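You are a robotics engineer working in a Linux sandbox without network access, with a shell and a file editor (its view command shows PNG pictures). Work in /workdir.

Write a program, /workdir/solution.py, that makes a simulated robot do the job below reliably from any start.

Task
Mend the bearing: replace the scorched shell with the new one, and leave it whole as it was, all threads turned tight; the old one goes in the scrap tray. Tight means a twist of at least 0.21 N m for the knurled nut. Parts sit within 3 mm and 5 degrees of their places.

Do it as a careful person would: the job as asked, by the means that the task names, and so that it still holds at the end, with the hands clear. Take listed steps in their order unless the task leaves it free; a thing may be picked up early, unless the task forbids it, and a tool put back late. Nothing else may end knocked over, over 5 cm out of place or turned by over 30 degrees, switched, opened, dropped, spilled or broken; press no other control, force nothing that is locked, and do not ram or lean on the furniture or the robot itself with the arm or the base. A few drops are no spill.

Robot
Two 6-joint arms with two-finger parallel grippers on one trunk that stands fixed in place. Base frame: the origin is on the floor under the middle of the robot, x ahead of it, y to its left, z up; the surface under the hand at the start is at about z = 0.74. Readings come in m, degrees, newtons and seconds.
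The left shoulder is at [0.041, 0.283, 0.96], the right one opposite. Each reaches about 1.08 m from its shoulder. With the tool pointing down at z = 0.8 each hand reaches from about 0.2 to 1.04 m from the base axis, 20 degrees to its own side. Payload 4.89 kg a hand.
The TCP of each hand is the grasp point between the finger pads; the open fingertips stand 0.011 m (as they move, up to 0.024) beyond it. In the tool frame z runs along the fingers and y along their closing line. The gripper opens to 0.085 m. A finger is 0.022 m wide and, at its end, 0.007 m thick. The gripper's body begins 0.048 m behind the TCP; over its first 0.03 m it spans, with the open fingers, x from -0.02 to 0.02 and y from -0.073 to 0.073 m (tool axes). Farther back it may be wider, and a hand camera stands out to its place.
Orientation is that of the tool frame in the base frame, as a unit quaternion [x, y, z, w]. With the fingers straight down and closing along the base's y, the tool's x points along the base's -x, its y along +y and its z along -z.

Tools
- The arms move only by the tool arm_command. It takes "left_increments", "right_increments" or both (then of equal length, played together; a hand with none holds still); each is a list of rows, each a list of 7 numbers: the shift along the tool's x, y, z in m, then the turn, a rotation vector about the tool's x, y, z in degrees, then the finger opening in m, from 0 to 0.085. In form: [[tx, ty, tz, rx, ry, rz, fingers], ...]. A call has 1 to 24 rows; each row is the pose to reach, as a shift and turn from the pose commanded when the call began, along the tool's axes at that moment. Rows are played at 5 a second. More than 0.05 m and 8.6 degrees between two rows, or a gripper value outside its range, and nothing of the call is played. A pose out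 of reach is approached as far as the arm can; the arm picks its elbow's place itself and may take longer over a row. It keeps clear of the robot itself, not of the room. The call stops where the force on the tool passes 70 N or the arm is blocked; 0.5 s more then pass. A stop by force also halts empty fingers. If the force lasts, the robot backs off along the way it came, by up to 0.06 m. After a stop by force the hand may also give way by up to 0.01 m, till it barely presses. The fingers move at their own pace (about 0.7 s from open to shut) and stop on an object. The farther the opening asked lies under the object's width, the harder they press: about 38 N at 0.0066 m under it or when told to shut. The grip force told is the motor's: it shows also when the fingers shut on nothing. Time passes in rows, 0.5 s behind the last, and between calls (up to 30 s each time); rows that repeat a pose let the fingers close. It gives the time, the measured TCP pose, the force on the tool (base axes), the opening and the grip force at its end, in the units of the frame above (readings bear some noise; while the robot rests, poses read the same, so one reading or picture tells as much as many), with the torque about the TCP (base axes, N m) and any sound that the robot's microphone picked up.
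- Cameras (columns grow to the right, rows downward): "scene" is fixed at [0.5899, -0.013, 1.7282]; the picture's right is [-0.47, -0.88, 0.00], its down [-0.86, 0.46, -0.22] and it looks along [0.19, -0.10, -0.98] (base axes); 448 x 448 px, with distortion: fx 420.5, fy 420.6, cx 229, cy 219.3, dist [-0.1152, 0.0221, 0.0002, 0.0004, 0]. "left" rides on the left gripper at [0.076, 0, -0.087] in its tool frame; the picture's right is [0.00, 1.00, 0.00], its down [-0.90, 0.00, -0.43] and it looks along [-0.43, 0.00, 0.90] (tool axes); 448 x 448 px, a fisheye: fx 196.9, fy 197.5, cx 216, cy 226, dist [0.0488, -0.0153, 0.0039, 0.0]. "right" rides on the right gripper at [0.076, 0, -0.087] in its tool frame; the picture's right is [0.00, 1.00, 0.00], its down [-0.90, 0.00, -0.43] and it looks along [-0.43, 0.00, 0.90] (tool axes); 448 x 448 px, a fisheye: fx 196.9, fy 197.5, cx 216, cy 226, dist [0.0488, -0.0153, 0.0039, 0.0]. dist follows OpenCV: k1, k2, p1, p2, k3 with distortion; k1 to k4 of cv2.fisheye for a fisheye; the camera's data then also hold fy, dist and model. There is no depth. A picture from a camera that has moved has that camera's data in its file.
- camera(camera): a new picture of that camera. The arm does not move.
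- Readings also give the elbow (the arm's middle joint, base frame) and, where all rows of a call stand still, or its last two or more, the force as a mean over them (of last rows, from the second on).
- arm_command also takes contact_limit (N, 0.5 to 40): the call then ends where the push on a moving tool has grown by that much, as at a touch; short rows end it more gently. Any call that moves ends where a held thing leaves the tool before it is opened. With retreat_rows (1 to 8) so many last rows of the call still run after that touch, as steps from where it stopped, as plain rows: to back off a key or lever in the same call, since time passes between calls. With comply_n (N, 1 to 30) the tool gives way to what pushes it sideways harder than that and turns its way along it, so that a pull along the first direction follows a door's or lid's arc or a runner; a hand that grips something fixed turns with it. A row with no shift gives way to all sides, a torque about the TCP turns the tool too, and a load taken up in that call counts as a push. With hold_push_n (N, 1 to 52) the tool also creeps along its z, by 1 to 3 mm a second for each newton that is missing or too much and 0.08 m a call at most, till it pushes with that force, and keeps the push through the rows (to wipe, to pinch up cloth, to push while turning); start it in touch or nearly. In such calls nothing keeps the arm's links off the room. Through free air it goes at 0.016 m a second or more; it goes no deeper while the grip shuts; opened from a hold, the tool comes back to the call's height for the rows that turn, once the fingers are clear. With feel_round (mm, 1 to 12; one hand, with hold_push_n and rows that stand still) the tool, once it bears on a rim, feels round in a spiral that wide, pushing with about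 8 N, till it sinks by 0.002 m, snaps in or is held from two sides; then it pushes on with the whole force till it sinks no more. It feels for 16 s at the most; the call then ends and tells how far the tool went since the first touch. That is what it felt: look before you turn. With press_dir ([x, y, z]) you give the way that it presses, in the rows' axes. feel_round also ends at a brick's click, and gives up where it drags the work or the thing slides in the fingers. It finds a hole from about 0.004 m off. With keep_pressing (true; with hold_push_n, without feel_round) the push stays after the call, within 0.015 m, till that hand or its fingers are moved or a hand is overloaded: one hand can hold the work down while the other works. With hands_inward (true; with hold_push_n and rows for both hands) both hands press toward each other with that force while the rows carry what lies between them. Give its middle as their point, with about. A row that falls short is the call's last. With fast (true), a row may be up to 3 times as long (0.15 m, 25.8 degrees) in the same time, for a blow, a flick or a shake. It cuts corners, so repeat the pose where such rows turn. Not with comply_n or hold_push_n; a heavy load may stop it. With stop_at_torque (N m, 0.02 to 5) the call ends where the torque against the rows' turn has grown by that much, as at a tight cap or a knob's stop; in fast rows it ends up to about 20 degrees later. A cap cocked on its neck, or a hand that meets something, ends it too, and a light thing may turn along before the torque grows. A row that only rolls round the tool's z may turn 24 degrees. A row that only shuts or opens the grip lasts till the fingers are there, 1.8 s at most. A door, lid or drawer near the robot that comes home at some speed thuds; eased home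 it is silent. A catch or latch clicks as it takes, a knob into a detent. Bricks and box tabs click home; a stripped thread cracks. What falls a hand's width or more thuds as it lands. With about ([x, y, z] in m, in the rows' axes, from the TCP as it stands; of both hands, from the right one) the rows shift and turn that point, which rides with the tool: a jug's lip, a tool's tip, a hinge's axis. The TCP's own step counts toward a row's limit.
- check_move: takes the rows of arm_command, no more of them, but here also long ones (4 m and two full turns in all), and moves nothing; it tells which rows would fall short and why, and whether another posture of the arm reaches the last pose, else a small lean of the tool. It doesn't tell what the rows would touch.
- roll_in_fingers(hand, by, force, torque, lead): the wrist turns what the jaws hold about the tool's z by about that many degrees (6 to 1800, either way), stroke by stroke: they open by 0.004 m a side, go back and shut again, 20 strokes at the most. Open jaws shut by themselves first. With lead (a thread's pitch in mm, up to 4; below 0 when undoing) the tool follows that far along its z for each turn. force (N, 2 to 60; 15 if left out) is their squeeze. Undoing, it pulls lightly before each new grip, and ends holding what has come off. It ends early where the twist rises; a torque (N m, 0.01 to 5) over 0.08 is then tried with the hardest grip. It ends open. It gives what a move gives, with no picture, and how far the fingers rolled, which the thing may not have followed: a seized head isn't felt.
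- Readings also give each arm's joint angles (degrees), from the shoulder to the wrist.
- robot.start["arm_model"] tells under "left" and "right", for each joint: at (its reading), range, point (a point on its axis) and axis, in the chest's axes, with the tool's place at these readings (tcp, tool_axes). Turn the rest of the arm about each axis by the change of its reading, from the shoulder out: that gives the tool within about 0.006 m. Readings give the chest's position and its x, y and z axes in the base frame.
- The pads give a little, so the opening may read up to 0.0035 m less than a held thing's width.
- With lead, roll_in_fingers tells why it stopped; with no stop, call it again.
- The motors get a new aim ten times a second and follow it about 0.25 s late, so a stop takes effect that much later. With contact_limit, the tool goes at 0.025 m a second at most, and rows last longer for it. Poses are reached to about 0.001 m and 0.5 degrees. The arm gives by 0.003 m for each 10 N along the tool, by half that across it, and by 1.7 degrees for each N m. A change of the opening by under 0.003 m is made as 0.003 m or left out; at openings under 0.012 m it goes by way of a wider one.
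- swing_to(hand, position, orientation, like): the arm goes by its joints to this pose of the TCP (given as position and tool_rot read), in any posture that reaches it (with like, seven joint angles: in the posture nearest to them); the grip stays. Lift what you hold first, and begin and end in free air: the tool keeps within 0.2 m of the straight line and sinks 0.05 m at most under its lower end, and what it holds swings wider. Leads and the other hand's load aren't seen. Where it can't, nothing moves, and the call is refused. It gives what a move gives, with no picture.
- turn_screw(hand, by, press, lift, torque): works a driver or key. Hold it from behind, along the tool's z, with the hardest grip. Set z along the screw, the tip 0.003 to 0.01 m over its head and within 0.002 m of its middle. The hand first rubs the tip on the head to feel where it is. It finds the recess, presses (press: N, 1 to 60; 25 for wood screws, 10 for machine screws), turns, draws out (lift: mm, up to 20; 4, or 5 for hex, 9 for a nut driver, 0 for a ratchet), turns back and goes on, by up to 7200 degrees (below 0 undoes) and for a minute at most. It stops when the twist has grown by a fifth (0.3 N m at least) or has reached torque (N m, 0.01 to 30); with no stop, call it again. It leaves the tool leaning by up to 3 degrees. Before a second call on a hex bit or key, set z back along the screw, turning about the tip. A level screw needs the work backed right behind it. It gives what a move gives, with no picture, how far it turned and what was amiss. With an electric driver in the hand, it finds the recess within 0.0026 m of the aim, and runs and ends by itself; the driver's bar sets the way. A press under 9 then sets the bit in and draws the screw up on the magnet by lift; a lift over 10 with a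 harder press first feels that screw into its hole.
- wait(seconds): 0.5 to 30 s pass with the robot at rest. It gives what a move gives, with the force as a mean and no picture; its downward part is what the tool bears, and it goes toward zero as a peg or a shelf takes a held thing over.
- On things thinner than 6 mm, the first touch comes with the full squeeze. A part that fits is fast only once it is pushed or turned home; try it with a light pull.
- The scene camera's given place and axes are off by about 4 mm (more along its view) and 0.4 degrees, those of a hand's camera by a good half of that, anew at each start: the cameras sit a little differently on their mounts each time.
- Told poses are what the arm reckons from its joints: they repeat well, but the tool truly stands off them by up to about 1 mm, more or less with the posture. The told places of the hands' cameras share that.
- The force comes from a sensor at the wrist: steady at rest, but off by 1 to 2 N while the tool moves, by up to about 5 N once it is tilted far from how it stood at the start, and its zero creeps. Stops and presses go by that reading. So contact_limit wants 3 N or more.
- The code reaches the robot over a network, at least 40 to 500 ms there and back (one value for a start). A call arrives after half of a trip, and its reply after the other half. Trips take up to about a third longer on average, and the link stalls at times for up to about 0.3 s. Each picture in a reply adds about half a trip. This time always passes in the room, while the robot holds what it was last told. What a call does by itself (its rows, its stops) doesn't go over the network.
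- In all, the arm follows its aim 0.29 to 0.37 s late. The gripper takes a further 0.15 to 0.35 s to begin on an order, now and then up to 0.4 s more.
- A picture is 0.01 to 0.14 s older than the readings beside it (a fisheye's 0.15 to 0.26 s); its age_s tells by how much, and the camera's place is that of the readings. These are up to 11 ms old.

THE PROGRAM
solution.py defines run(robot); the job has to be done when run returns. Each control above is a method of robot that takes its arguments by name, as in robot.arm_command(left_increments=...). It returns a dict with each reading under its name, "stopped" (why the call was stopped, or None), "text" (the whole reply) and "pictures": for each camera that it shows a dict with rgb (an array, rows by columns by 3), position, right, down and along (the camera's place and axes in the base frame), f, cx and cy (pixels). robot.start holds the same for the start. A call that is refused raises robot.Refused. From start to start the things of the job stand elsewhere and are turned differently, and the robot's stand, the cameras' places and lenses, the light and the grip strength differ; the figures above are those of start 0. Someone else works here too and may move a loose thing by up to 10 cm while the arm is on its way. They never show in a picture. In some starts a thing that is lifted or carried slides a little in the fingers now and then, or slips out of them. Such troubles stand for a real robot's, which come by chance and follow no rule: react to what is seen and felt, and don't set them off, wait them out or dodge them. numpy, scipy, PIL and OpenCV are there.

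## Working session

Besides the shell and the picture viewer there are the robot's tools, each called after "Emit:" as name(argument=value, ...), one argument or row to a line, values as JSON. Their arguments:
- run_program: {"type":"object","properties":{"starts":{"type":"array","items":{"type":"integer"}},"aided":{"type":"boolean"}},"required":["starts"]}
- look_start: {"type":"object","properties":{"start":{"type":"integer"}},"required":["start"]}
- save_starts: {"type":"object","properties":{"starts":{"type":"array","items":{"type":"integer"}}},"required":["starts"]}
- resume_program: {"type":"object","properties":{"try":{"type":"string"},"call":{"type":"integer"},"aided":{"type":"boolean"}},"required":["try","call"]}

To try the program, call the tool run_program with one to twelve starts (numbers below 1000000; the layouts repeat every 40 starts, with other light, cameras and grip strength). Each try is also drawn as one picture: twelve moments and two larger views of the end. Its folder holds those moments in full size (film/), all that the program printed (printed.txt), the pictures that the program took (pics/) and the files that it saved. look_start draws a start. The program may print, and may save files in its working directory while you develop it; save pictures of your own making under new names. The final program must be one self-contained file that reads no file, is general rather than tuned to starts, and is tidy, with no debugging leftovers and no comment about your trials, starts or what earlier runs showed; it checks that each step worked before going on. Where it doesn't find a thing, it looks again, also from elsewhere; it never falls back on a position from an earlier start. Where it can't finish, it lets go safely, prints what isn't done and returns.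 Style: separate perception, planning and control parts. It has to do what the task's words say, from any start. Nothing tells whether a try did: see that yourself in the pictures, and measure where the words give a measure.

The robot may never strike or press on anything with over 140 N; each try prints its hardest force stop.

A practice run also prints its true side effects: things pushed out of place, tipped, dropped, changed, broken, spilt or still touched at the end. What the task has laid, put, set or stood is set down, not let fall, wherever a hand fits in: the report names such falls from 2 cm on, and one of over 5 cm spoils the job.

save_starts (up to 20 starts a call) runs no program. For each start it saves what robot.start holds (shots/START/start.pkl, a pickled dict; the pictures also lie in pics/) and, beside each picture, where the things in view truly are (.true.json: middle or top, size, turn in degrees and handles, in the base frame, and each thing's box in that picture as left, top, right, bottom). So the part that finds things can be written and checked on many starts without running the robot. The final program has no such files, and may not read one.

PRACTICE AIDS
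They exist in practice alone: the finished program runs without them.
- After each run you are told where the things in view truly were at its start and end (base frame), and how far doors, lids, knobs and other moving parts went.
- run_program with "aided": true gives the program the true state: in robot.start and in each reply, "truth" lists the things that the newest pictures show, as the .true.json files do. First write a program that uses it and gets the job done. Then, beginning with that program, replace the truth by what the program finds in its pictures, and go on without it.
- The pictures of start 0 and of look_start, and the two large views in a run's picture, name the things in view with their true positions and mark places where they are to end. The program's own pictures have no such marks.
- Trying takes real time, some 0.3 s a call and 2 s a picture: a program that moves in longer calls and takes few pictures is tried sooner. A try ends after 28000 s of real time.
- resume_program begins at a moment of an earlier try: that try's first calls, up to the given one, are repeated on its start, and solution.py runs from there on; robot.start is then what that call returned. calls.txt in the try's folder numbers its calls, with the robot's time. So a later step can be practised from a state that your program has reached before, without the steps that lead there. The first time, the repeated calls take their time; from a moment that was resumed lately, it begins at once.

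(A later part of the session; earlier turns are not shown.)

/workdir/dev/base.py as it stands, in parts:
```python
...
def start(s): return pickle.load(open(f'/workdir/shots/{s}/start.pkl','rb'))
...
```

```bash
cd /workdir; ls dev; cat dev/base.py dev/arm0.py; cat dev/f1.py dev/f2.py; cat dev/tab.py
```

```text
arm0.py
base.py
c1.py
c2.py
c3.py
col.py
dims.pkl
dims2.pkl
e1.py
e2.py
e3.py
e4.py
e5.py
e6.py
f1.py
f2.py
g1.py
g2.py
g3.py
g4.py
m2.py
m3.py
models_param.py
mont.py
tab.py
xlib.py
import pickle, sys, json, os, glob, time
for f in sorted(glob.glob('/workdir/src/*.py')): exec(compile(open(f).read(),f,'exec'))
def toolpose(st,h): return pose(st[h+'_position'],Rotation.from_quat(st[h+'_tool_rot']).as_matrix())
def overlay(v,bodies,sc=4,box=(100,100,340,340),text=''):
    x0,y0,x1,y1=box
    im=cv2.resize(v.rgb[y0:y1,x0:x1,::-1].copy(),None,fx=sc,fy=sc,interpolation=cv2.INTER_CUBIC)
    for b in bodies:
        i=v.visible_edges(b,bodies); q=v.project(carry(b.place,b.shape.edges[i,:3]))
        for u,w in q: cv2.circle(im,(int((u-x0+.5)*sc*8-4),int((w-y0+.5)*sc*8-4)),int(2+1.5*sc),(0,255,0),-1,cv2.LINE_AA,3)
    cv2.putText(im,text,(4,14),0,0.45,(0,255,255),1)
    return im
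def grid(ims,cols,name='view/a.png'):
    ims=list(ims)
    while len(ims)%cols: ims.append(np.zeros_like(ims[0]))
    cv2.imwrite(name,np.vstack([np.hstack(ims[i:i+cols]) for i in range(0,len(ims),cols)]))
def fmt(T): m=motion_of(T); return 'p[%.2f %.2f %.2f] r[%.2f %.2f %.2f]'%(*(m[:3]*1000),*np.degrees(m[3:]))
def start(s): return pickle.load(open(f'/workdir/shots/{s}/start.pkl','rb'))
def truth(s):
    out={}
    for c in ('scene','left','right'):
        for t in json.load(open(f'/workdir/shots/{s}/pics/000_{c}.true.json'))['things']:
            if 'centre' in t: out.setdefault(t['name'],t)
    return out

def mkview(pic,tint=None,mount=None,st=None,h=None):
    bl=[Body(Gripper(st[h+'_width']),toolpose(st,h))] if h in('left','right') else []
    v=View(pic,table_tint(pic['rgb']) if tint is None else tint,mount or Estimate(np.eye(4)),bl); v.rgb=np.asarray(pic['rgb']); return v
import pickle
DOWN = pose(rotation=np.diag([-1.0, 1.0, -1.0]))
def down(position, yaw=0.0): return pose(position) @ turn('z', yaw) @ DOWN
class A:
    def __init__(s, robot, name, opening):
        s.r, s.h, s.w = robot, name, opening
        s.st = dict(robot.start); s.log=[]
        s.take(robot.wait(seconds=0.5), 'start'); s.aim = s.tool.copy()
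    def take(s, r, tag):
        s.st.update(r); h = s.h
        s.tool = pose(s.st[h+'_position'], Rotation.from_quat(s.st[h+'_tool_rot']).as_matrix())
        extra={k:v for k,v in r.items() if not (k.startswith('left_') or k.startswith('right_') or k.startswith('chest') or k.startswith('stopped') or k in('text','truth','pictures','time') or 'joints allow' in k)}
        print('%-8s'%tag, r.get('time'), np.round(s.tool[:3,3]*1000,1), 'j6', s.st[h+'_joint angles'][6], 'F', r.get(h+'_wrist_force'), 'M', r.get(h+'_moment'), 'w', r.get(h+'_width'), r.get(h+'_grip_force'), (r['stopped'] or '')[:110], extra or '')
        return r
    def play(s, rows, end, tag, **kw):
        start = s.aim
        r = s.take(s.r.arm_command(**{s.h+'_increments': rows}, **kw), tag)
        if r['stopped'] or 'hold_push_n' in kw or 'comply_n' in kw:
            d = end[:3,3]-start[:3,3]
            if 'contact_limit' in kw and np.linalg.norm(d)>1e-4 and 'comply_n' not in kw:
                u = unit(d); s.aim = pose(start[:3,3]+u*(u@(s.tool[:3,3]-start[:3,3])), start[:3,:3])
            else: s.aim = s.tool.copy()
        else:
            s.aim = end
        return r
    def go(s, T, w=None, step=0.045, tag='go', **kw):
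        if w is not None: s.w = w
        m = motion_of(inverse(s.aim) @ T); m[3:] = np.degrees(m[3:])
        n = min(int(max(np.linalg.norm(m[:3])/step, np.linalg.norm(m[3:])/8))+1, 24)
        r = s.play([list(m*(i+1)/n)+[s.w] for i in range(n)], T, tag, **kw)
        if not kw and np.linalg.norm(m[:3])>0.01: s.aim = s.aim @ small_motion(0.3*motion_of(inverse(s.aim)@s.tool))
        return r
    def up(s, dz, **kw): return s.go(lifted(s.aim, dz), **kw)
    def grip(s, w):
        s.w = w
        return s.play([[0]*6+[w]], s.aim, 'grip')
    def wait(s): 
        r=s.take(s.r.wait(seconds=0.5), 'wait'); return r
    def spin(s, deg, w, dz=0.0, step=23.9, **kw):
        n = int(np.ceil(abs(deg)/step)); rows = []
        if w != s.w: rows = [[0]*6+[w]]
        s.w = w
        rows += [[0,0,dz*(i+1)/n,0,0,deg*(i+1)/n,w] for i in range(n)]
        return s.play(rows, s.aim @ shift(z=dz) @ turn('z', deg), 'spin', **kw)
    def j6(s): return s.st[s.h+'_joint angles'][6]
    def pic(s, tag='', name=None):
        r = s.r.camera(camera=s.h)
        s.log.append(dict(tag=tag, pic=r['pictures'][s.h], truth=r.get('truth'), st={k:v for k,v in s.st.items() if k not in('pictures','truth')}))
        pickle.dump(s.log, open('log.pkl','wb'))
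        for x in r['truth']:
            if name and x['name']==name: print('      T', x['name'], x['centre'], x['yaw'], x['tilt'], x['foot_top_z'])
        return r
exec(open('dev/base.py').read())
for s in range(40):
    st=start(s); T=truth(s); o='%2d'%s; t0=time.time()
    v=mkview(st['pictures']['scene']); known=[]
    for kind,name in ((BEARING,'bearing cap'),(TRAY,'scrap tray'),(BOARD,'parts board'),(NEW_SHELL,'new shell')):
        r=rough_sightings(v,kind,known,0.74)
        if not r: o+=' | %s none'%name[:5]; continue
        known.append(Body(kind.shape,r[0].place))
        e=(r[0].place[:2,3]-T[name]['centre'][:2])*1000 if name in T else [99,99]
        o+=' | %s %3.0f %3.0f y%3.0f %.2f (%s)'%(name[:5],*e,wrap(heading(r[0].place)-T.get(name,{'yaw':0})['yaw'],kind.period),r[0].score,' '.join('%.2f'%x.score for x in r[1:3]))
    print(o,'%.1fs'%(time.time()-t0))
exec(open('dev/base.py').read())
M=pickle.load(open('dev/dims2.pkl','rb'))[1]
mount=Estimate(M); tint=table_tint(start(0)['pictures']['right']['rgb'])
B=shift(0.81135,-0.01058,0.786)@turn('z',-90)
kinds={'new shell':NEW_SHELL,'scorched shell':OLD_SHELL,'bearing cap':CAP,'knurled nut':NUT,'scrap tray':TRAY,'parts board':BOARD}
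ims=[]
for r,sel in (('006_start0',None),('007_start0',None),('008_start0',[2,13,14,15])):
  for i,l in enumerate(pickle.load(open(f'runs/{r}/log.pkl','rb'))):
    if sel and i not in sel: continue
    v=mkview(l['pic'],tint,mount,l['st'],'right')
    for t in l['truth']:
        if t['name'] not in kinds or 'centre' not in t: continue
        c=np.array(t['centre']); k=kinds[t['name']]
        if t['foot_top_z'][0]>0.76 or np.linalg.norm(c-v.eye)>0.26 or not v.sees(c[None])[0]: continue
        if np.linalg.norm(c-toolpose(l['st'],'right')[:3,3])<0.045: continue
        t0=time.time(); known=[Body(HOUSING.shape,B)]
        s=find_pose(k,[v],known,0.74,c,0.02)
        if s.place is None: print(r,i,l['tag'],t['name'],'none'); continue
        m=carry(s.place,k.shape.middle)
        print(r[:3],i,l['tag'],'|',t['name'],'d%.2f'%np.linalg.norm(c-v.eye),'score %.2f'%s.score,'col %.2f'%colour_agreement(v,k,s.place,known),'err',np.round((m-c)*1000,1),'yaw %.0f'%wrap(heading(s.place)-t['yaw'],k.period),'lean %.0f/%d'%(lean(s.place),t['tilt']),'%.1fs'%(time.time()-t0))
import pickle, numpy as np, json
for s in range(40):
    T={}
    for cam in ['scene','left','right']:
        for t in json.load(open(f'shots/{s}/pics/000_{cam}.true.json'))['things']:
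            if 'centre' in t: T[t['name']]=t
    f=lambda n: ('%.3f %.3f %.3f y%4d t%2d'%(*T[n]['centre'],T[n]['yaw'],T[n]['tilt']) if n in T else '-')
    g=lambda n: ('%.3f %.3f y%4d'%(*T[n]['centre'][:2],T[n]['yaw']) if n in T else '-')
    print(s,'cap',g('bearing cap'),'| new',f('new shell'),'| brd',g('parts board'),'| tray',g('scrap tray'),'| lf',g('leaflet'), [n for n in T if n not in ('bearing cap','new shell','parts board','scrap tray','leaflet','knurled nut','scorched shell')], T['new shell']['size'] if T['new shell']['size']!=[0.05,0.045,0.029] else '')
```

```bash
cd /workdir; cat solution.py | tail -150; python3 dev/tab.py 2>&1 | head -60
```

```text
        result[near] = np.minimum(reach, np.where(wall, t, np.inf).min(1, initial=np.inf))
        return result

    def edges(self, spacing):
        """Rows of: a point on an edge, its direction, the two faces' normals, and whether it is a crease."""
        rows, up = [], np.array([0, 0, 1.0])
        for loop in self.loops:
            sides = np.c_[np.roll(loop, -1, 0) - loop, np.zeros(len(loop))]
            normals = np.cross(unit(sides), up)
            for k, (corner, side, normal) in enumerate(zip(loop, sides, normals)):
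                for share in _spread(np.linalg.norm(side), spacing):
                    for level, face in ((self.low, -up), (self.high, up)):
                        rows.append([np.r_[corner, level] + share * side, unit(side), normal, face, [1, 0, 0]])
                crease = normal @ normals[k - 1] < 0.85
                for share in _spread(self.high - self.low, spacing):
                    point = np.r_[corner, self.low + share * (self.high - self.low)]
                    rows.append([point, up, normal, normals[k - 1], [crease, 0, 0]])
        rows = np.array(rows, float)
        return np.c_[(rows[:, :4] @ self.axes.T).reshape(-1, 12), rows[:, 4, 0]]

    def surface(self, spacing):
        """Rows of: a point on the surface and its normal."""
        low, high = self.starts.min(0), self.starts.max(0)
        grid = np.array([(low[0] + a * (high[0] - low[0]), low[1] + b * (high[1] - low[1]))
                         for a in _spread(high[0] - low[0], spacing) for b in _spread(high[1] - low[1], spacing)])
        rows = [[(*point, level), (0, 0, face)] for point in grid[self._in_outline(grid)]
                for level, face in ((self.low, -1), (self.high, 1))]
        lengths = np.linalg.norm(self.sides, axis=1)
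        ends = np.cumsum(lengths)
        for way in _spread(ends[-1], spacing) * ends[-1]:
            k = np.searchsorted(ends, way)
            side = self.sides[k] / lengths[k]
            point = self.starts[k] + side * (way - ends[k] + lengths[k])
            rows += [[(*point, self.low + share * (self.high - self.low)), (side[1], -side[0], 0)]
                     for share in _spread(self.high - self.low, spacing)]
        return (np.array(rows, float) @ self.axes.T).reshape(-1, 6)


def _spread(length, spacing):
    count = max(1, round(length / spacing))
    return (np.arange(count) + 0.5) / count


class Shape:
    """A rigid thing made of prisms, with sample points on its edges and on its faces."""

    def __init__(self, prisms, spacing=2 * MM):
        self.prisms = prisms
        edges = np.vstack([prism.edges(spacing) for prism in prisms])
        self.edges = edges[self._stands_out(edges)]
        faces = [prism.surface(2 * spacing) for prism in prisms]
        colours = np.concatenate([[prism.colour] * len(rows) for prism, rows in zip(prisms, faces)])
        faces = np.vstack(faces)
        outside = ~self.contains(faces[:, :3] + 0.2 * MM * faces[:, 3:])
        self.points, self.normals, self.colours = faces[outside, :3], faces[outside, 3:], colours[outside]
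        self.outline = self.edges[:, :3]
        self.middle = (self.outline.min(0) + self.outline.max(0)) / 2
        self.radius = np.linalg.norm(self.outline - self.middle, axis=1).max()

    def _stands_out(self, edges):
        """Leaves out edges that are buried in the shape or lie in one of its flat faces."""
        first = edges[:, 6:9]
        second = np.cross(edges[:, 3:6], first)
        angles = np.radians(np.arange(12) * 30 + 14)
        filled = sum(self.contains(edges[:, :3] + 0.3 * MM * (np.cos(a) * first + np.sin(a) * second)).astype(int)
                     for a in angles)
        return (filled < 12) & ((filled != 6) | (edges[:, 12] == 0))

    def contains(self, points):
        return np.any([prism.contains(points) for prism in self.prisms], axis=0)

    def first_hit(self, place, eye, directions):
        local_eye, local_directions = carry(inverse(place), eye), directions @ place[:3, :3]
        return np.min([prism.first_hit(local_eye, local_directions) for prism in self.prisms], axis=0)

    def lowest(self, place):
        return carry(place, self.outline)[:, 2].min()

import pickle
DOWN = pose(rotation=np.diag([-1.0, 1.0, -1.0]))
def down(position, yaw=0.0): return pose(position) @ turn('z', yaw) @ DOWN
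class A:
    def __init__(s, robot, name, opening):
        s.r, s.h, s.w = robot, name, opening
        s.st = dict(robot.start); s.log=[]
        s.take(robot.wait(seconds=0.5), 'start'); s.aim = s.tool.copy()
    def take(s, r, tag):
        s.st.update(r); h = s.h
        s.tool = pose(s.st[h+'_position'], Rotation.from_quat(s.st[h+'_tool_rot']).as_matrix())
        extra={k:v for k,v in r.items() if not (k.startswith('left_') or k.startswith('right_') or k.startswith('chest') or k.startswith('stopped') or k in('text','truth','pictures','time') or 'joints allow' in k)}
        print('%-8s'%tag, r.get('time'), np.round(s.tool[:3,3]*1000,1), 'j6', s.st[h+'_joint angles'][6], 'F', r.get(h+'_wrist_force'), 'M', r.get(h+'_moment'), 'w', r.get(h+'_width'), r.get(h+'_grip_force'), (r['stopped'] or '')[:110], extra or '')
        return r
    def play(s, rows, end, tag, **kw):
        start = s.aim
        r = s.take(s.r.arm_command(**{s.h+'_increments': rows}, **kw), tag)
        if r['stopped'] or 'hold_push_n' in kw or 'comply_n' in kw:
            d = end[:3,3]-start[:3,3]
            if 'contact_limit' in kw and np.linalg.norm(d)>1e-4 and 'comply_n' not in kw:
                u = unit(d); s.aim = pose(start[:3,3]+u*(u@(s.tool[:3,3]-start[:3,3])), start[:3,:3])
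            else: s.aim = s.tool.copy()
        else:
            s.aim = end
        return r
    def go(s, T, w=None, step=0.045, tag='go', **kw):
        if w is not None: s.w = w
        m = motion_of(inverse(s.aim) @ T); m[3:] = np.degrees(m[3:])
        n = min(int(max(np.linalg.norm(m[:3])/step, np.linalg.norm(m[3:])/8))+1, 24)
        r = s.play([list(m*(i+1)/n)+[s.w] for i in range(n)], T, tag, **kw)
        if not kw and np.linalg.norm(m[:3])>0.01: s.aim = s.aim @ small_motion(0.3*motion_of(inverse(s.aim)@s.tool))
        return r
    def up(s, dz, **kw): return s.go(lifted(s.aim, dz), **kw)
    def grip(s, w):
        s.w = w
        return s.play([[0]*6+[w]], s.aim, 'grip')
    def wait(s): 
        r=s.take(s.r.wait(seconds=0.5), 'wait'); return r
    def spin(s, deg, w, dz=0.0, step=23.9, **kw):
        n = int(np.ceil(abs(deg)/step)); rows = []
        if w != s.w: rows = [[0]*6+[w]]
        s.w = w
        rows += [[0,0,dz*(i+1)/n,0,0,deg*(i+1)/n,w] for i in range(n)]
        return s.play(rows, s.aim @ shift(z=dz) @ turn('z', deg), 'spin', **kw)
    def j6(s): return s.st[s.h+'_joint angles'][6]
    def pic(s, tag='', name=None):
        r = s.r.camera(camera=s.h)
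        s.log.append(dict(tag=tag, pic=r['pictures'][s.h], truth=r.get('truth'), st={k:v for k,v in s.st.items() if k not in('pictures','truth')}))
        pickle.dump(s.log, open('log.pkl','wb'))
        for x in r['truth']:
            if name and x['name']==name: print('      T', x['name'], x['centre'], x['yaw'], x['tilt'], x['foot_top_z'])
        return r
def run(robot):
    a = A(robot, 'right', 0.036)
    B = np.array([0.81135, -0.01058, 0.786]); p = B + [0, -0.042, 0]
    T = a.aim.copy(); T[:3,3] = [p[0]-0.0004, p[1]+0.0003, 0.8435]
    a.go(T); a.spin(160, 0.036); a.grip(0.0); a.pic('', 'knurled nut')
    for k in range(3): a.spin(-5, 0.0, step=2.5)
    a.pic('', 'knurled nut')
    a.spin(-145, 0.024, dz=-0.0005); a.pic('', 'knurled nut')
    r = a.spin(300, 0.024, dz=0.001, stop_at_torque=0.1); print(r['text']); a.wait(); a.pic('', 'knurled nut')
    a.spin(-165 - a.j6(), 0.036); a.grip(0.0)
    for t in (0.15, 0.25, 0.3, 0.4):
        r = a.spin(46, 0.0, step=2, stop_at_torque=t); a.wait(); a.pic('', 'knurled nut')
        print(r['text'][-300:])
        a.grip(0.036); a.grip(0.0)
    for k in range(8): r = a.spin(2, 0.0, step=1)
    a.pic('', 'knurled nut')
    r = a.spin(40, 0.0, step=4); a.wait(); a.pic('', 'knurled nut'); print(r['text'][-300:])
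    a.grip(0.036); a.grip(0.0)
    for k in range(10): r = a.spin(-2, 0.0, step=1)
    a.pic('', 'knurled nut')
0 cap 0.810 -0.010 y -90 | new 0.797 -0.262 0.764 y 131 t20 | brd 0.839 -0.217 y-117 | tray 0.780 0.175 y -90 | lf - [] 
1 cap 0.810 -0.010 y -90 | new 0.894 -0.104 0.754 y-149 t 0 | brd 0.770 -0.175 y -90 | tray 0.780 0.175 y -90 | lf - [] 
2 cap 0.610 0.010 y   0 | new 0.565 -0.052 0.754 y -92 t 0 | brd - | tray - | lf 0.617 0.235 y  14 [] 
3 cap 0.810 0.090 y -90 | new 0.859 0.015 0.761 y -58 t17 | brd 0.770 -0.075 y -90 | tray 0.780 0.275 y -90 | lf - [] 
4 cap 0.810 -0.010 y -90 | new 0.686 -0.218 0.754 y-121 t 0 | brd 0.701 -0.126 y -66 | tray 0.780 0.175 y -90 | lf - [] 
5 cap 0.810 -0.010 y -90 | new 0.755 -0.170 0.768 y-107 t 0 | brd 0.782 -0.204 y-116 | tray - | lf - [] 
6 cap 0.810 -0.010 y -90 | new 0.743 0.056 0.754 y -94 t 0 | brd 0.770 -0.175 y -90 | tray 0.780 0.175 y -90 | lf - [] 
7 cap 0.810 -0.010 y -90 | new 0.870 -0.085 0.760 y -35 t15 | brd 0.770 -0.175 y -90 | tray 0.780 0.175 y -90 | lf - [] 
8 cap 0.810 -0.010 y -90 | new 0.706 -0.116 0.762 y   7 t24 | brd 0.694 -0.180 y -83 | tray 0.780 0.175 y -90 | lf - [] 
9 cap 0.810 -0.010 y -90 | new 0.712 -0.219 0.766 y-129 t23 | brd 0.685 -0.169 y -87 | tray 0.780 0.175 y -90 | lf - [] 
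10 cap 0.810 -0.010 y -90 | new 0.865 -0.194 0.754 y 179 t 0 | brd - | tray 0.780 0.175 y -90 | lf - [] 
11 cap 0.810 -0.010 y -90 | new 0.785 -0.172 0.762 y-130 t20 | brd 0.714 -0.178 y -64 | tray 0.780 0.175 y -90 | lf - [] 
12 cap 0.810 -0.010 y -90 | new 0.711 -0.012 0.754 y 176 t 0 | brd 0.770 -0.175 y -90 | tray 0.780 0.175 y -90 | lf - [] 
13 cap 0.810 -0.010 y -90 | new 0.737 -0.059 0.754 y -36 t 0 | brd 0.770 -0.175 y -90 | tray 0.780 0.175 y -90 | lf - [] 
14 cap 0.810 -0.010 y -90 | new 0.783 -0.121 0.754 y-121 t 0 | brd 0.723 -0.189 y -82 | tray 0.780 0.175 y -90 | lf - [] 
15 cap 0.810 -0.010 y -90 | new 0.848 -0.116 0.768 y-108 t 0 | brd 0.886 -0.127 y -81 | tray 0.780 0.175 y -90 | lf - [] 
16 cap 0.810 -0.010 y -90 | new 0.686 -0.210 0.761 y 130 t20 | brd 0.704 -0.136 y-119 | tray 0.780 0.175 y -90 | lf - [] 
17 cap 0.810 -0.010 y -90 | new 0.744 0.070 0.754 y -94 t 0 | brd 0.770 -0.175 y -90 | tray 0.780 0.175 y -90 | lf - [] 
18 cap 0.810 -0.010 y -90 | new 0.780 -0.217 0.762 y  11 t18 | brd - | tray 0.780 0.175 y -90 | lf - [] 
19 cap 0.810 -0.010 y -90 | new 0.853 -0.216 0.754 y -20 t 0 | brd 0.770 -0.175 y -90 | tray 0.780 0.175 y -90 | lf - [] 
20 cap 0.810 -0.010 y -90 | new 0.788 -0.295 0.754 y -62 t 0 | brd 0.752 -0.206 y-105 | tray 0.780 0.175 y -90 | lf - [] 
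21 cap 0.810 -0.010 y -90 | new 0.657 -0.096 0.762 y -77 t20 | brd 0.699 -0.057 y-127 | tray 0.780 0.175 y -90 | lf - [] 
22 cap 0.810 -0.010 y -90 | new 0.745 -0.071 0.754 y 127 t 0 | brd 0.770 -0.175 y -90 | tray 0.780 0.175 y -90 | lf - [] 
23 cap 0.810 -0.010 y -90 | new 0.710 -0.004 0.754 y  88 t 0 | brd 0.770 -0.175 y -90 | tray 0.780 0.175 y -90 | lf - [] 
24 cap 0.810 -0.010 y -90 | new 0.804 -0.108 0.768 y -91 t 3 | brd 0.814 -0.153 y -56 | tray 0.780 0.175 y -90 | lf - [] 
25 cap 0.810 0.040 y -90 | new 0.669 -0.149 0.761 y 180 t18 | brd 0.740 -0.124 y -71 | tray 0.780 0.225 y -90 | lf - [] 
26 cap 0.810 -0.010 y -90 | new 0.754 -0.252 0.761 y 107 t17 | brd 0.754 -0.172 y-103 | tray 0.780 0.175 y -90 | lf - [] 
27 cap 0.810 0.090 y -90 | new 0.725 0.006 0.754 y-117 t 0 | brd 0.770 -0.075 y -90 | tray 0.780 0.275 y -90 | lf - [] 
28 cap 0.580 -0.071 y -45 | new 0.634 0.016 0.754 y -12 t 0 | brd 0.668 -0.216 y -45 | tray 0.428 0.039 y -45 | lf 0.816 0.189 y -42 [] 
29 cap 0.810 0.040 y -90 | new 0.665 -0.155 0.754 y -16 t 0 | brd 0.702 -0.070 y -75 | tray 0.780 0.225 y -90 | lf - [] 
30 cap 0.810 0.090 y -90 | new 0.927 -0.147 0.762 y -19 t20 | brd 0.876 -0.092 y -96 | tray 0.780 0.275 y -90 | lf - [] 
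31 cap 0.810 -0.010 y -90 | new 0.737 -0.091 0.762 y  95 t20 | brd 0.722 -0.135 y-108 | tray - | lf - [] 
32 cap 0.810 -0.010 y -90 | new 0.715 0.037 0.754 y-123 t 0 | brd 0.770 -0.175 y -90 | tray 0.780 0.175 y -90 | lf - [] 
33 cap 0.810 -0.010 y -90 | new 0.766 -0.254 0.754 y 179 t 0 | brd 0.770 -0.175 y -90 | tray 0.780 0.175 y -90 | lf - [] 
34 cap 0.810 -0.010 y -90 | new 0.689 -0.223 0.754 y -95 t 0 | brd 0.770 -0.175 y -90 | tray 0.780 0.175 y -90 | lf - [] 
35 cap 0.810 -0.010 y -90 | new 0.860 -0.122 0.754 y  -8 t 0 | brd 0.770 -0.175 y -90 | tray 0.780 0.175 y -90 | lf - [] 
36 cap 0.810 0.040 y -90 | new 0.864 -0.056 0.754 y 177 t 0 | brd 0.770 -0.125 y -90 | tray 0.780 0.225 y -90 | lf - [] 
37 cap 0.810 -0.010 y -90 | new 0.690 -0.062 0.754 y-166 t 0 | brd 0.770 -0.175 y -90 | tray 0.780 0.175 y -90 | lf - [] 
38 cap 0.810 0.040 y -90 | new 0.829 -0.191 0.762 y 171 t25 | brd - | tray 0.780 0.225 y -90 | lf - [] 
39 cap 0.810 -0.010 y -90 | new 0.693 -0.117 0.768 y -23 t 0 | brd 0.709 -0.160 y -88 | tray 0.780 0.175 y -90 | lf - [] 
```

View /workdir/start0/pics/000_scene.png

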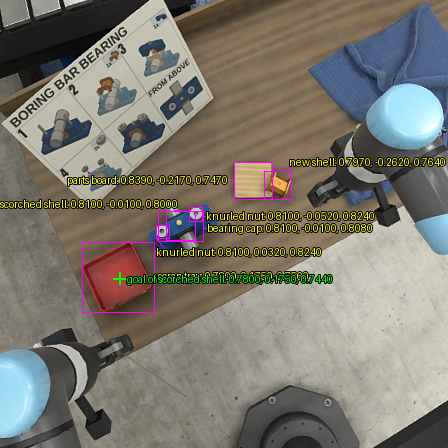

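```bash
cd /workdir; ls runs; cut -c1-210 runs/007_start0/printed.txt | head -150
```

```text
003_start0
004_start0
005_start0
005_start1
006_start0
007_start0
008_start0
009_start0
wait 182.7 [0.8108, -0.0104, 0.8799] [0.708, -0.706, -0.003, -0.001] F [-0.2, -0.2, 0.4] M [0.04, -0.02, 0.01] w 0.0607 0.1 None {}
go 186.4 [0.7997, -0.0302, 0.9003] [-0.001, 1.0, -0.002, 0.002] F [0.0, 0.0, 0.4] M [0.0, 0.03, -0.01] w 0.0607 0.0 None {}
wait 187.6 [0.7997, -0.0302, 0.9002] [-0.001, 1.0, -0.002, 0.002] F [-0.2, 0.1, 0.6] M [-0.01, 0.01, 0.0] w 0.0607 0.0 None {}
step [  8.2 -13.8 -27.5] (array([-0.1,  0. , -0.2]), array([-0.23, -0.23,  0.11])) (array([-0.2,  0.2,  0.1]), array([-0.23, -0.23,  0.11]))
step [-37.2  32.6  52.3] (array([ 0.2,  0.5, -0.1]), array([-0.34, -0.34,  0.11])) (array([0. , 0.7, 0. ]), array([-0.23, -0.23,  0.11]))
step [ 35.4  -5.  -22.1] (array([0.3, 0.5, 0.1]), array([-0.23, -0.23,  0.11])) (array([0.2, 0.7, 0.1]), array([-0.23, -0.23,  0.11]))
step [  2.3  -7.5 -12.6] (array([-0.5,  0.6,  0.6]), array([-0.23, -0.23,  0.11])) (array([0.1, 0.6, 0. ]), array([-0.23, -0.23,  0.11]))
step [ -1.6 -15.6  14.5] (array([0.4, 0.9, 0.4]), array([-0.23, -0.23,  0.11])) (array([0.4, 0.9, 0.2]), array([-0.23, -0.23,  0.11]))
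step [-1.9  2.2  0.2] (array([0.1, 0.9, 0.1]), array([-0.23, -0.23,  0.11])) (array([ 0.1,  0.8, -0. ]), array([-0.23, -0.23,  0.11]))
step [-1.2 -0.5 -2.8] (array([0.2, 1.1, 0.1]), array([-0.23, -0.23,  0.11])) (array([0.2, 1.1, 0.1]), array([-0.23, -0.23,  0.11]))
step [-0.8  0.3  0.3] (array([ 0.9,  0.8, -0.2]), array([-0.23, -0.23,  0.11])) (array([ 0.9,  0.8, -0.2]), array([-0.23, -0.23,  0.11]))
step [ 0.2 -0.2  1. ] (array([ 0.4,  0.8, -0.2]), array([-0.23, -0.23,  0.11])) (array([ 0.3,  0.8, -0.3]), array([-0.23, -0.23,  0.11]))
step [0.5 0.2 0.2] (array([-0.2,  0.6, -0.5]), array([-0.23, -0.23,  0.11])) (array([-0.2,  0.6, -0.5]), array([-0.23, -0.23,  0.11]))
step [ 0.2 -0.1 -0.4] (array([-0.3,  0.7, -0.1]), array([-0.23, -0.23,  0.11])) (array([-0.3,  0.7,  0. ]), array([-0.23, -0.23,  0.11]))
step [ 0.2  0.  -0.2] (array([-0.6,  0.7,  0.2]), array([-0.23, -0.23,  0.11])) (array([-0.6,  0.7,  0.1]), array([-0.23, -0.23,  0.11]))
step [-5.2 30.8 23.1] (array([ 0. ,  0.6, -0. ]), array([-0.34, -0.23,  0.11])) (array([-0.1,  0.8,  0.1]), array([-0.23, -0.23,  0.11]))
step [-0.1  0.1 -0.2] (array([0.1, 0.8, 0.2]), array([-0.23, -0.23,  0.11])) (array([0.1, 0.8, 0.2]), array([-0.23, -0.23,  0.11]))
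step [ 0.1 -0.2 -0.1] (array([0.1, 0.9, 0.3]), array([-0.23, -0.23,  0.11])) (array([-0. ,  0.9,  0.3]), array([-0.23, -0.23,  0.11]))
go 225.8 [0.8116, -0.0105, 0.8754] [-0.707, 0.708, 0.0, -0.001] F [-0.5, 0.0, 0.5] M [0.01, -0.04, 0.02] w 0.0297 0.1 None {}
go 228.6 [0.8108, -0.0114, 0.8414] [-0.706, 0.708, 0.001, -0.001] F [-0.3, 0.1, 0.6] M [0.0, -0.02, 0.01] w 0.0297 0.0 None {}
grip 230.8 [0.8106, -0.0113, 0.8415] [-0.706, 0.708, 0.001, -0.001] F [-0.9, 0.1, 0.9] M [0.0, 0.04, 0.05] w 0.0129 37.7 None {}
   T {'name': 'bearing cap', 'centre': [0.81, -0.01, 0.808], 'size': [0.112, 0.035, 0.045], 'yaw': -90.0, 'tilt': 0, 'foot_top_z': [0.786, 0.831]}
go 233.2 [0.8108, -0.0107, 0.8965] [-0.706, 0.708, 0.001, -0.001] F [-0.2, 0.0, -5.3] M [0.01, 0.0, -0.01] w 0.0129 38.1 None {}
   T {'name': 'bearing cap', 'centre': [0.811, -0.009, 0.863], 'size': [0.112, 0.035, 0.045], 'yaw': -90.0, 'tilt': 0, 'foot_top_z': [0.841, 0.886]}
   T {'name': 'scorched shell', 'centre': [0.81, -0.01, 0.8], 'size': [0.05, 0.045, 0.029], 'yaw': -90.0, 'tilt': 0, 'foot_top_z': [0.786, 0.815]}
go 237.0 [0.7002, -0.2201, 0.897] [-0.002, 1.0, 0.0, 0.0] F [-0.1, 0.1, -5.2] M [0.01, 0.02, 0.01] w 0.0129 38.3 None {}
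   T {'name': 'bearing cap', 'centre': [0.701, -0.22, 0.864], 'size': [0.112, 0.035, 0.045], 'yaw': -180.0, 'tilt': 0, 'foot_top_z': [0.841, 0.887]}
go 238.9 [0.7006, -0.2198, 0.8051] [0.002, 1.0, 0.0, 0.001] F [0.0, 0.3, -4.6] M [-0.03, 0.04, 0.02] w 0.0129 37.7 None {}
go 241.2 [0.7003, -0.2199, 0.7956] [0.002, 1.0, 0.0, 0.001] F [-0.8, -0.1, -3.3] M [0.03, -0.01, 0.03] w 0.0129 37.4 stopped in row 8 (right hand): the force on the tool changed by as much as was asked; the com
grip 242.8 [0.7005, -0.2199, 0.7958] [0.002, 1.0, 0.0, 0.0] F [0.2, -0.2, 0.7] M [0.03, 0.05, 0.01] w 0.03 0.0 None {}
go 244.4 [0.7001, -0.2198, 0.896] [0.002, 1.0, 0.0, 0.001] F [-0.4, 0.2, 0.3] M [-0.02, -0.02, 0.0] w 0.03 0.0 None {}
   T {'name': 'bearing cap', 'centre': [0.702, -0.22, 0.762], 'size': [0.112, 0.035, 0.045], 'yaw': 180.0, 'tilt': 0, 'foot_top_z': [0.74, 0.785]}
go 248.2 [0.8097, -0.0107, 0.8753] [0.71, -0.705, -0.002, 0.0] F [-0.2, 0.1, 0.4] M [-0.02, -0.02, 0.01] w 0.0581 0.1 None {}
go 252.1 [0.8124, -0.0108, 0.8274] [0.709, -0.705, -0.003, -0.001] F [-0.3, 0.1, 0.8] M [-0.04, -0.04, 0.01] w 0.0581 0.0 None {}
grip 254.4 [0.811, -0.0106, 0.8274] [0.708, -0.706, -0.002, 0.003] F [-3.9, -0.9, 0.9] M [-0.02, 0.07, -0.01] w 0.0449 35.2 None {}
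   T {'name': 'scorched shell', 'centre': [0.811, -0.009, 0.801], 'size': [0.05, 0.045, 0.029], 'yaw': -90.0, 'tilt': 0, 'foot_top_z': [0.786, 0.815]}
go 256.9 [0.8122, -0.0104, 0.8872] [0.709, -0.705, 0.0, 0.0] F [-0.1, 0.1, -1.6] M [-0.02, 0.01, 0.01] w 0.0449 34.9 None {}
   T {'name': 'scorched shell', 'centre': [0.812, -0.009, 0.86], 'size': [0.05, 0.045, 0.029], 'yaw': -90.0, 'tilt': 1, 'foot_top_z': [0.846, 0.875]}
go 260.6 [0.7008, 0.0702, 0.8806] [-0.001, 1.0, 0.002, -0.001] F [-0.1, 0.0, -1.6] M [0.0, 0.0, 0.02] w 0.0449 34.8 None {}
go 262.5 [0.699, 0.0692, 0.7893] [0.003, 1.0, -0.002, 0.001] F [0.2, 0.2, -1.4] M [-0.03, 0.03, 0.02] w 0.0449 34.7 None {}
go 264.6 [0.6998, 0.0699, 0.7814] [0.003, 1.0, -0.002, 0.001] F [-0.4, 0.0, -0.8] M [0.0, 0.02, 0.0] w 0.0449 34.4 stopped in row 7 (right hand): the force on the tool changed by as much as was asked; the comma
grip 266.2 [0.6999, 0.0699, 0.7816] [-0.002, 1.0, -0.002, 0.001] F [-0.3, 0.0, 0.0] M [-0.01, -0.01, 0.01] w 0.0604 0.0 None {}
go 267.6 [0.6995, 0.0698, 0.8411] [-0.002, 1.0, -0.002, 0.001] F [-0.3, 0.5, 0.1] M [-0.07, -0.03, 0.0] w 0.0604 0.1 None {}
   T {'name': 'scorched shell', 'centre': [0.701, 0.07, 0.755], 'size': [0.05, 0.045, 0.029], 'yaw': -180.0, 'tilt': 0, 'foot_top_z': [0.74, 0.769]}
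go 269.3 [0.7203, 0.0495, 0.8903] [0.002, 1.0, 0.001, -0.002] F [0.0, 0.8, -0.2] M [-0.1, 0.02, 0.0] w 0.0604 0.0 None {}
go 270.9 [0.8114, -0.0107, 0.8705] [0.002, 1.0, 0.0, -0.001] F [-0.3, 0.6, 0.7] M [-0.09, -0.01, -0.01] w 0.0604 0.0 None {}
go 274.6 [0.8115, -0.0101, 0.866] [0.709, -0.705, -0.001, 0.0] F [-0.7, 0.0, 0.3] M [0.0, -0.09, 0.02] w 0.0604 0.0 None {}
go 278.3 [0.8114, -0.0101, 0.872] [0.0, 1.0, -0.001, 0.001] F [-0.2, 0.0, 0.0] M [0.0, 0.0, 0.0] w 0.0604 0.1 None {}
go 280.3 [0.7591, -0.0102, 0.8296] [0.002, 0.953, 0.0, 0.302] F [-0.3, -0.3, 0.1] M [0.05, 0.03, 0.02] w 0.0851 0.0 None {}
go 282.6 [0.7802, -0.0105, 0.8997] [-0.002, 1.0, 0.002, 0.001] F [-0.2, -0.2, 0.1] M [0.03, 0.0, 0.0] w 0.0851 0.1 None {}
```

```bash
cd /workdir; python3 - <<'E'
import pickle, numpy as np, json
st=pickle.load(open('shots/0/start.pkl','rb'))
for k,v in st.items():
    if k=='pictures':
        for c,p in v.items(): print(c,{a:(b if a!='rgb' else b.shape) for a,b in p.items()})
    elif k=='arm_model': print(json.dumps(v,default=lambda x:np.asarray(x).tolist()))
    else: print(repr(k),v if k!='text' else v[:300])
print(open('shots/0/pics/000_scene.true.json').read()[:2500])
E
```

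```text
'stopped' None
'text' time: 0.0
left_position: [0.6182, 0.2078, 1.0495]
left_tool_rot: [0.0, 1.0, 0.0, 0.0]
left_wrist_force: [0.0, 0.0, 0.0]
left_moment: [0.0, 0.0, 0.0]
left_width: 0.0851
left_grip_force: 0.1
left_joint angles: [7.9, 13.4, 0.0, 88.6, 102.1, 90.0, 7.9]
left_elbow: [0.1569, 0.4, 1.373]
right_position: [0
'time' 0.0
'left_position' [0.6182, 0.2078, 1.0495]
'left_tool_rot' [0.0, 1.0, 0.0, 0.0]
'left_wrist_force' [0.0, 0.0, 0.0]
'left_moment' [0.0, 0.0, 0.0]
'left_width' 0.0851
'left_grip_force' 0.1
'left_joint angles' [7.9, 13.4, 0.0, 88.6, 102.1, 90.0, 7.9]
'left_elbow' [0.1569, 0.4, 1.373]
'right_position' [0.6814, -0.2894, 1.0333]
'right_tool_rot' [0.0, 1.0, 0.0, 0.0]
'right_wrist_force' [0.0, 0.0, 0.0]
'right_moment' [0.0, 0.0, 0.0]
'right_width' 0.0851
'right_grip_force' 0.0
'right_joint angles' [-0.3, 19.0, 0.0, 83.8, 102.7, 90.0, -0.3]
'right_elbow' [0.1988, -0.4141, 1.3621]
'chest position' [-0.0002, 0.0001, 0.96]
'chest axes' [[1.0, 0.0004, 0.0], [-0.0004, 1.0, 0.0], [0.0, 0.0, 1.0]]
scene {'position': array([ 0.5899, -0.013 ,  1.7282]), 'right': array([-0.4719, -0.8816,  0.    ]), 'down': array([-0.8604,  0.4606, -0.218 ]), 'along': array([ 0.1922, -0.1029, -0.976 ]), 'f': 420.5, 'cx': 229.0, 'cy': 219.3, 'fy': 420.6, 'dist': array([-0.1152,  0.0221,  0.0002,  0.0004,  0.    ]), 'model': 'radial', 'age_s': 0.077, 'rgb': (448, 448, 3)}
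right {'position': array([ 0.607 , -0.2899,  1.1208]), 'right': array([ 2.e-04,  1.e+00, -5.e-04]), 'down': array([9.032e-01, 1.000e-04, 4.292e-01]), 'along': array([ 4.292e-01, -5.000e-04, -9.032e-01]), 'f': 196.9, 'cx': 216.0, 'cy': 226.0, 'fy': 197.5, 'dist': array([ 0.0488, -0.0153,  0.0039,  0.    ]), 'model': 'fisheye', 'age_s': 0.243, 'rgb': (448, 448, 3)}
left {'position': array([0.5435, 0.207 , 1.1372]), 'right': array([-1.2e-03,  1.0e+00,  1.0e-04]), 'down': array([9.029e-01, 9.000e-04, 4.298e-01]), 'along': array([ 4.298e-01,  6.000e-04, -9.029e-01]), 'f': 196.9, 'cx': 216.0, 'cy': 226.0, 'fy': 197.5, 'dist': array([ 0.0488, -0.0153,  0.0039,  0.    ]), 'model': 'fisheye', 'age_s': 0.249, 'rgb': (448, 448, 3)}
{"left": {"at": [7.86, 13.42, 0.0, 88.63, 102.07, 90.01, 7.88], "range": [[-170.0, 170.0], [-95.0, 112.0], [0.0, 0.0], [2.0, 164.0], [-66.0, 273.0], [-170.0, 170.0], [-175.0, 175.0]], "point": [[0.06, 0.42, 0.0], [0.0411, 0.2833, 0.0], [0.0411, 0.2833, 0.0], [0.1567, 0.3996, 0.4134], [0.5365, 0.3471, 0.3316], [0.5191, 0.2213, 0.3316], [0.6182, 0.2076, 0.2317]], "axis": [[0.0, 0.0, -1.0], [0.1368, 0.9906, 0.0], [0.0, 0.0, 0.0], [0.1368, 0.9906, 0.0], [-0.1368, -0.9906, 0.0], [0.9906, -0.1368, 0.0004], [-0.0005, -0.0001, 1.0]], "slides": [false, false, false, false, false, false, false], "tcp": [0.6183, 0.2077, 0.0896], "tool_axes": [[-1.0, -0.0004, -0.0005], [-0.0004, 1.0, 0.0001], [0.0005, 0.0001, -1.0]]}, "right": {"at": [-0.31, 18.99, 0.0, 83.77, 102.75, 90.04, -0.28], "range": [[-170.0, 170.0], [-95.0, 112.0], [0.0, 0.0], [2.0, 164.0], [-66.0, 273.0], [-170.0, 170.0], [-175.0, 175.0]], "point": [[0.06, -0.42, 0.0], [0.0607, -0.282, 0.0], [0.0607, -0.282, 0.0], [0.1984, -0.4137, 0.4019], [0.5807, -0.4158, 0.3153], [0.5813, -0.2888, 0.3153], [0.6813, -0.2894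, 0.2153]], "axis": [[0.0, 0.0, 1.0], [0.0054, 1.0, 0.0], [0.0, 0.0, 0.0], [0.0054, 1.0, 0.0], [-0.0054, -1.0, 0.0], [-1.0, 0.0054, 0.0002], [-0.0002, -0.0008, -1.0]], "slides": [false, false, false, false, false, false, false], "tcp": [0.6813, -0.2895, 0.0732], "tool_axes": [[-1.0, 0.0006, 0.0002], [0.0006, 1.0, -0.0008], [-0.0002, -0.0008, -1.0]]}}
{"time_s": 0.0, "things": [{"name": "new shell", "centre": [0.797, -0.262, 0.764], "size": [0.05, 0.045, 0.029], "yaw": 131.0, "tilt": 20, "foot_top_z": [0.74, 0.788], "box": [264, 171, 291, 199]}, {"name": "bearing cap", "centre": [0.81, -0.01, 0.808], "size": [0.112, 0.035, 0.045], "yaw": -90.0, "tilt": 0, "foot_top_z": [0.786, 0.831], "box": [158, 211, 203, 241]}, {"name": "knurled nut", "centre": [0.81, 0.032, 0.824], "size": [0.028, 0.028, 0.017], "yaw": -90.0, "tilt": 0, "foot_top_z": [0.816, 0.833], "box": [156, 225, 169, 238]}, {"name": "knurled nut", "centre": [0.81, -0.052, 0.824], "size": [0.028, 0.028, 0.017], "yaw": -90.0, "tilt": 0, "foot_top_z": [0.816, 0.833], "box": [189, 207, 202, 221]}, {"name": "scorched shell", "centre": [0.81, -0.01, 0.8], "size": [0.05, 0.045, 0.029], "yaw": -90.0, "tilt": 0, "foot_top_z": [0.786, 0.815], "box": [166, 211, 195, 240]}, {"name": "scrap tray", "top": [0.78, 0.175, 0.744], "size": [0.124, 0.114], "yaw": -90.0}, {"name": "parts board", "centre": [0.839, -0.217, 0.747], "size": [0.09, 0.09, 0.014], "yaw": -117.0, "tilt": 0, "foot_top_z": [0.74, 0.754], "box": [234, 162, 272, 199]}, {"name": "scrap tray", "centre": [0.78, 0.175, 0.756], "size": [0.13, 0.12, 0.032], "yaw": -90.0, "tilt": 0, "foot_top_z": [0.74, 0.772], "box": [82, 242, 154, 312]}]}
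```

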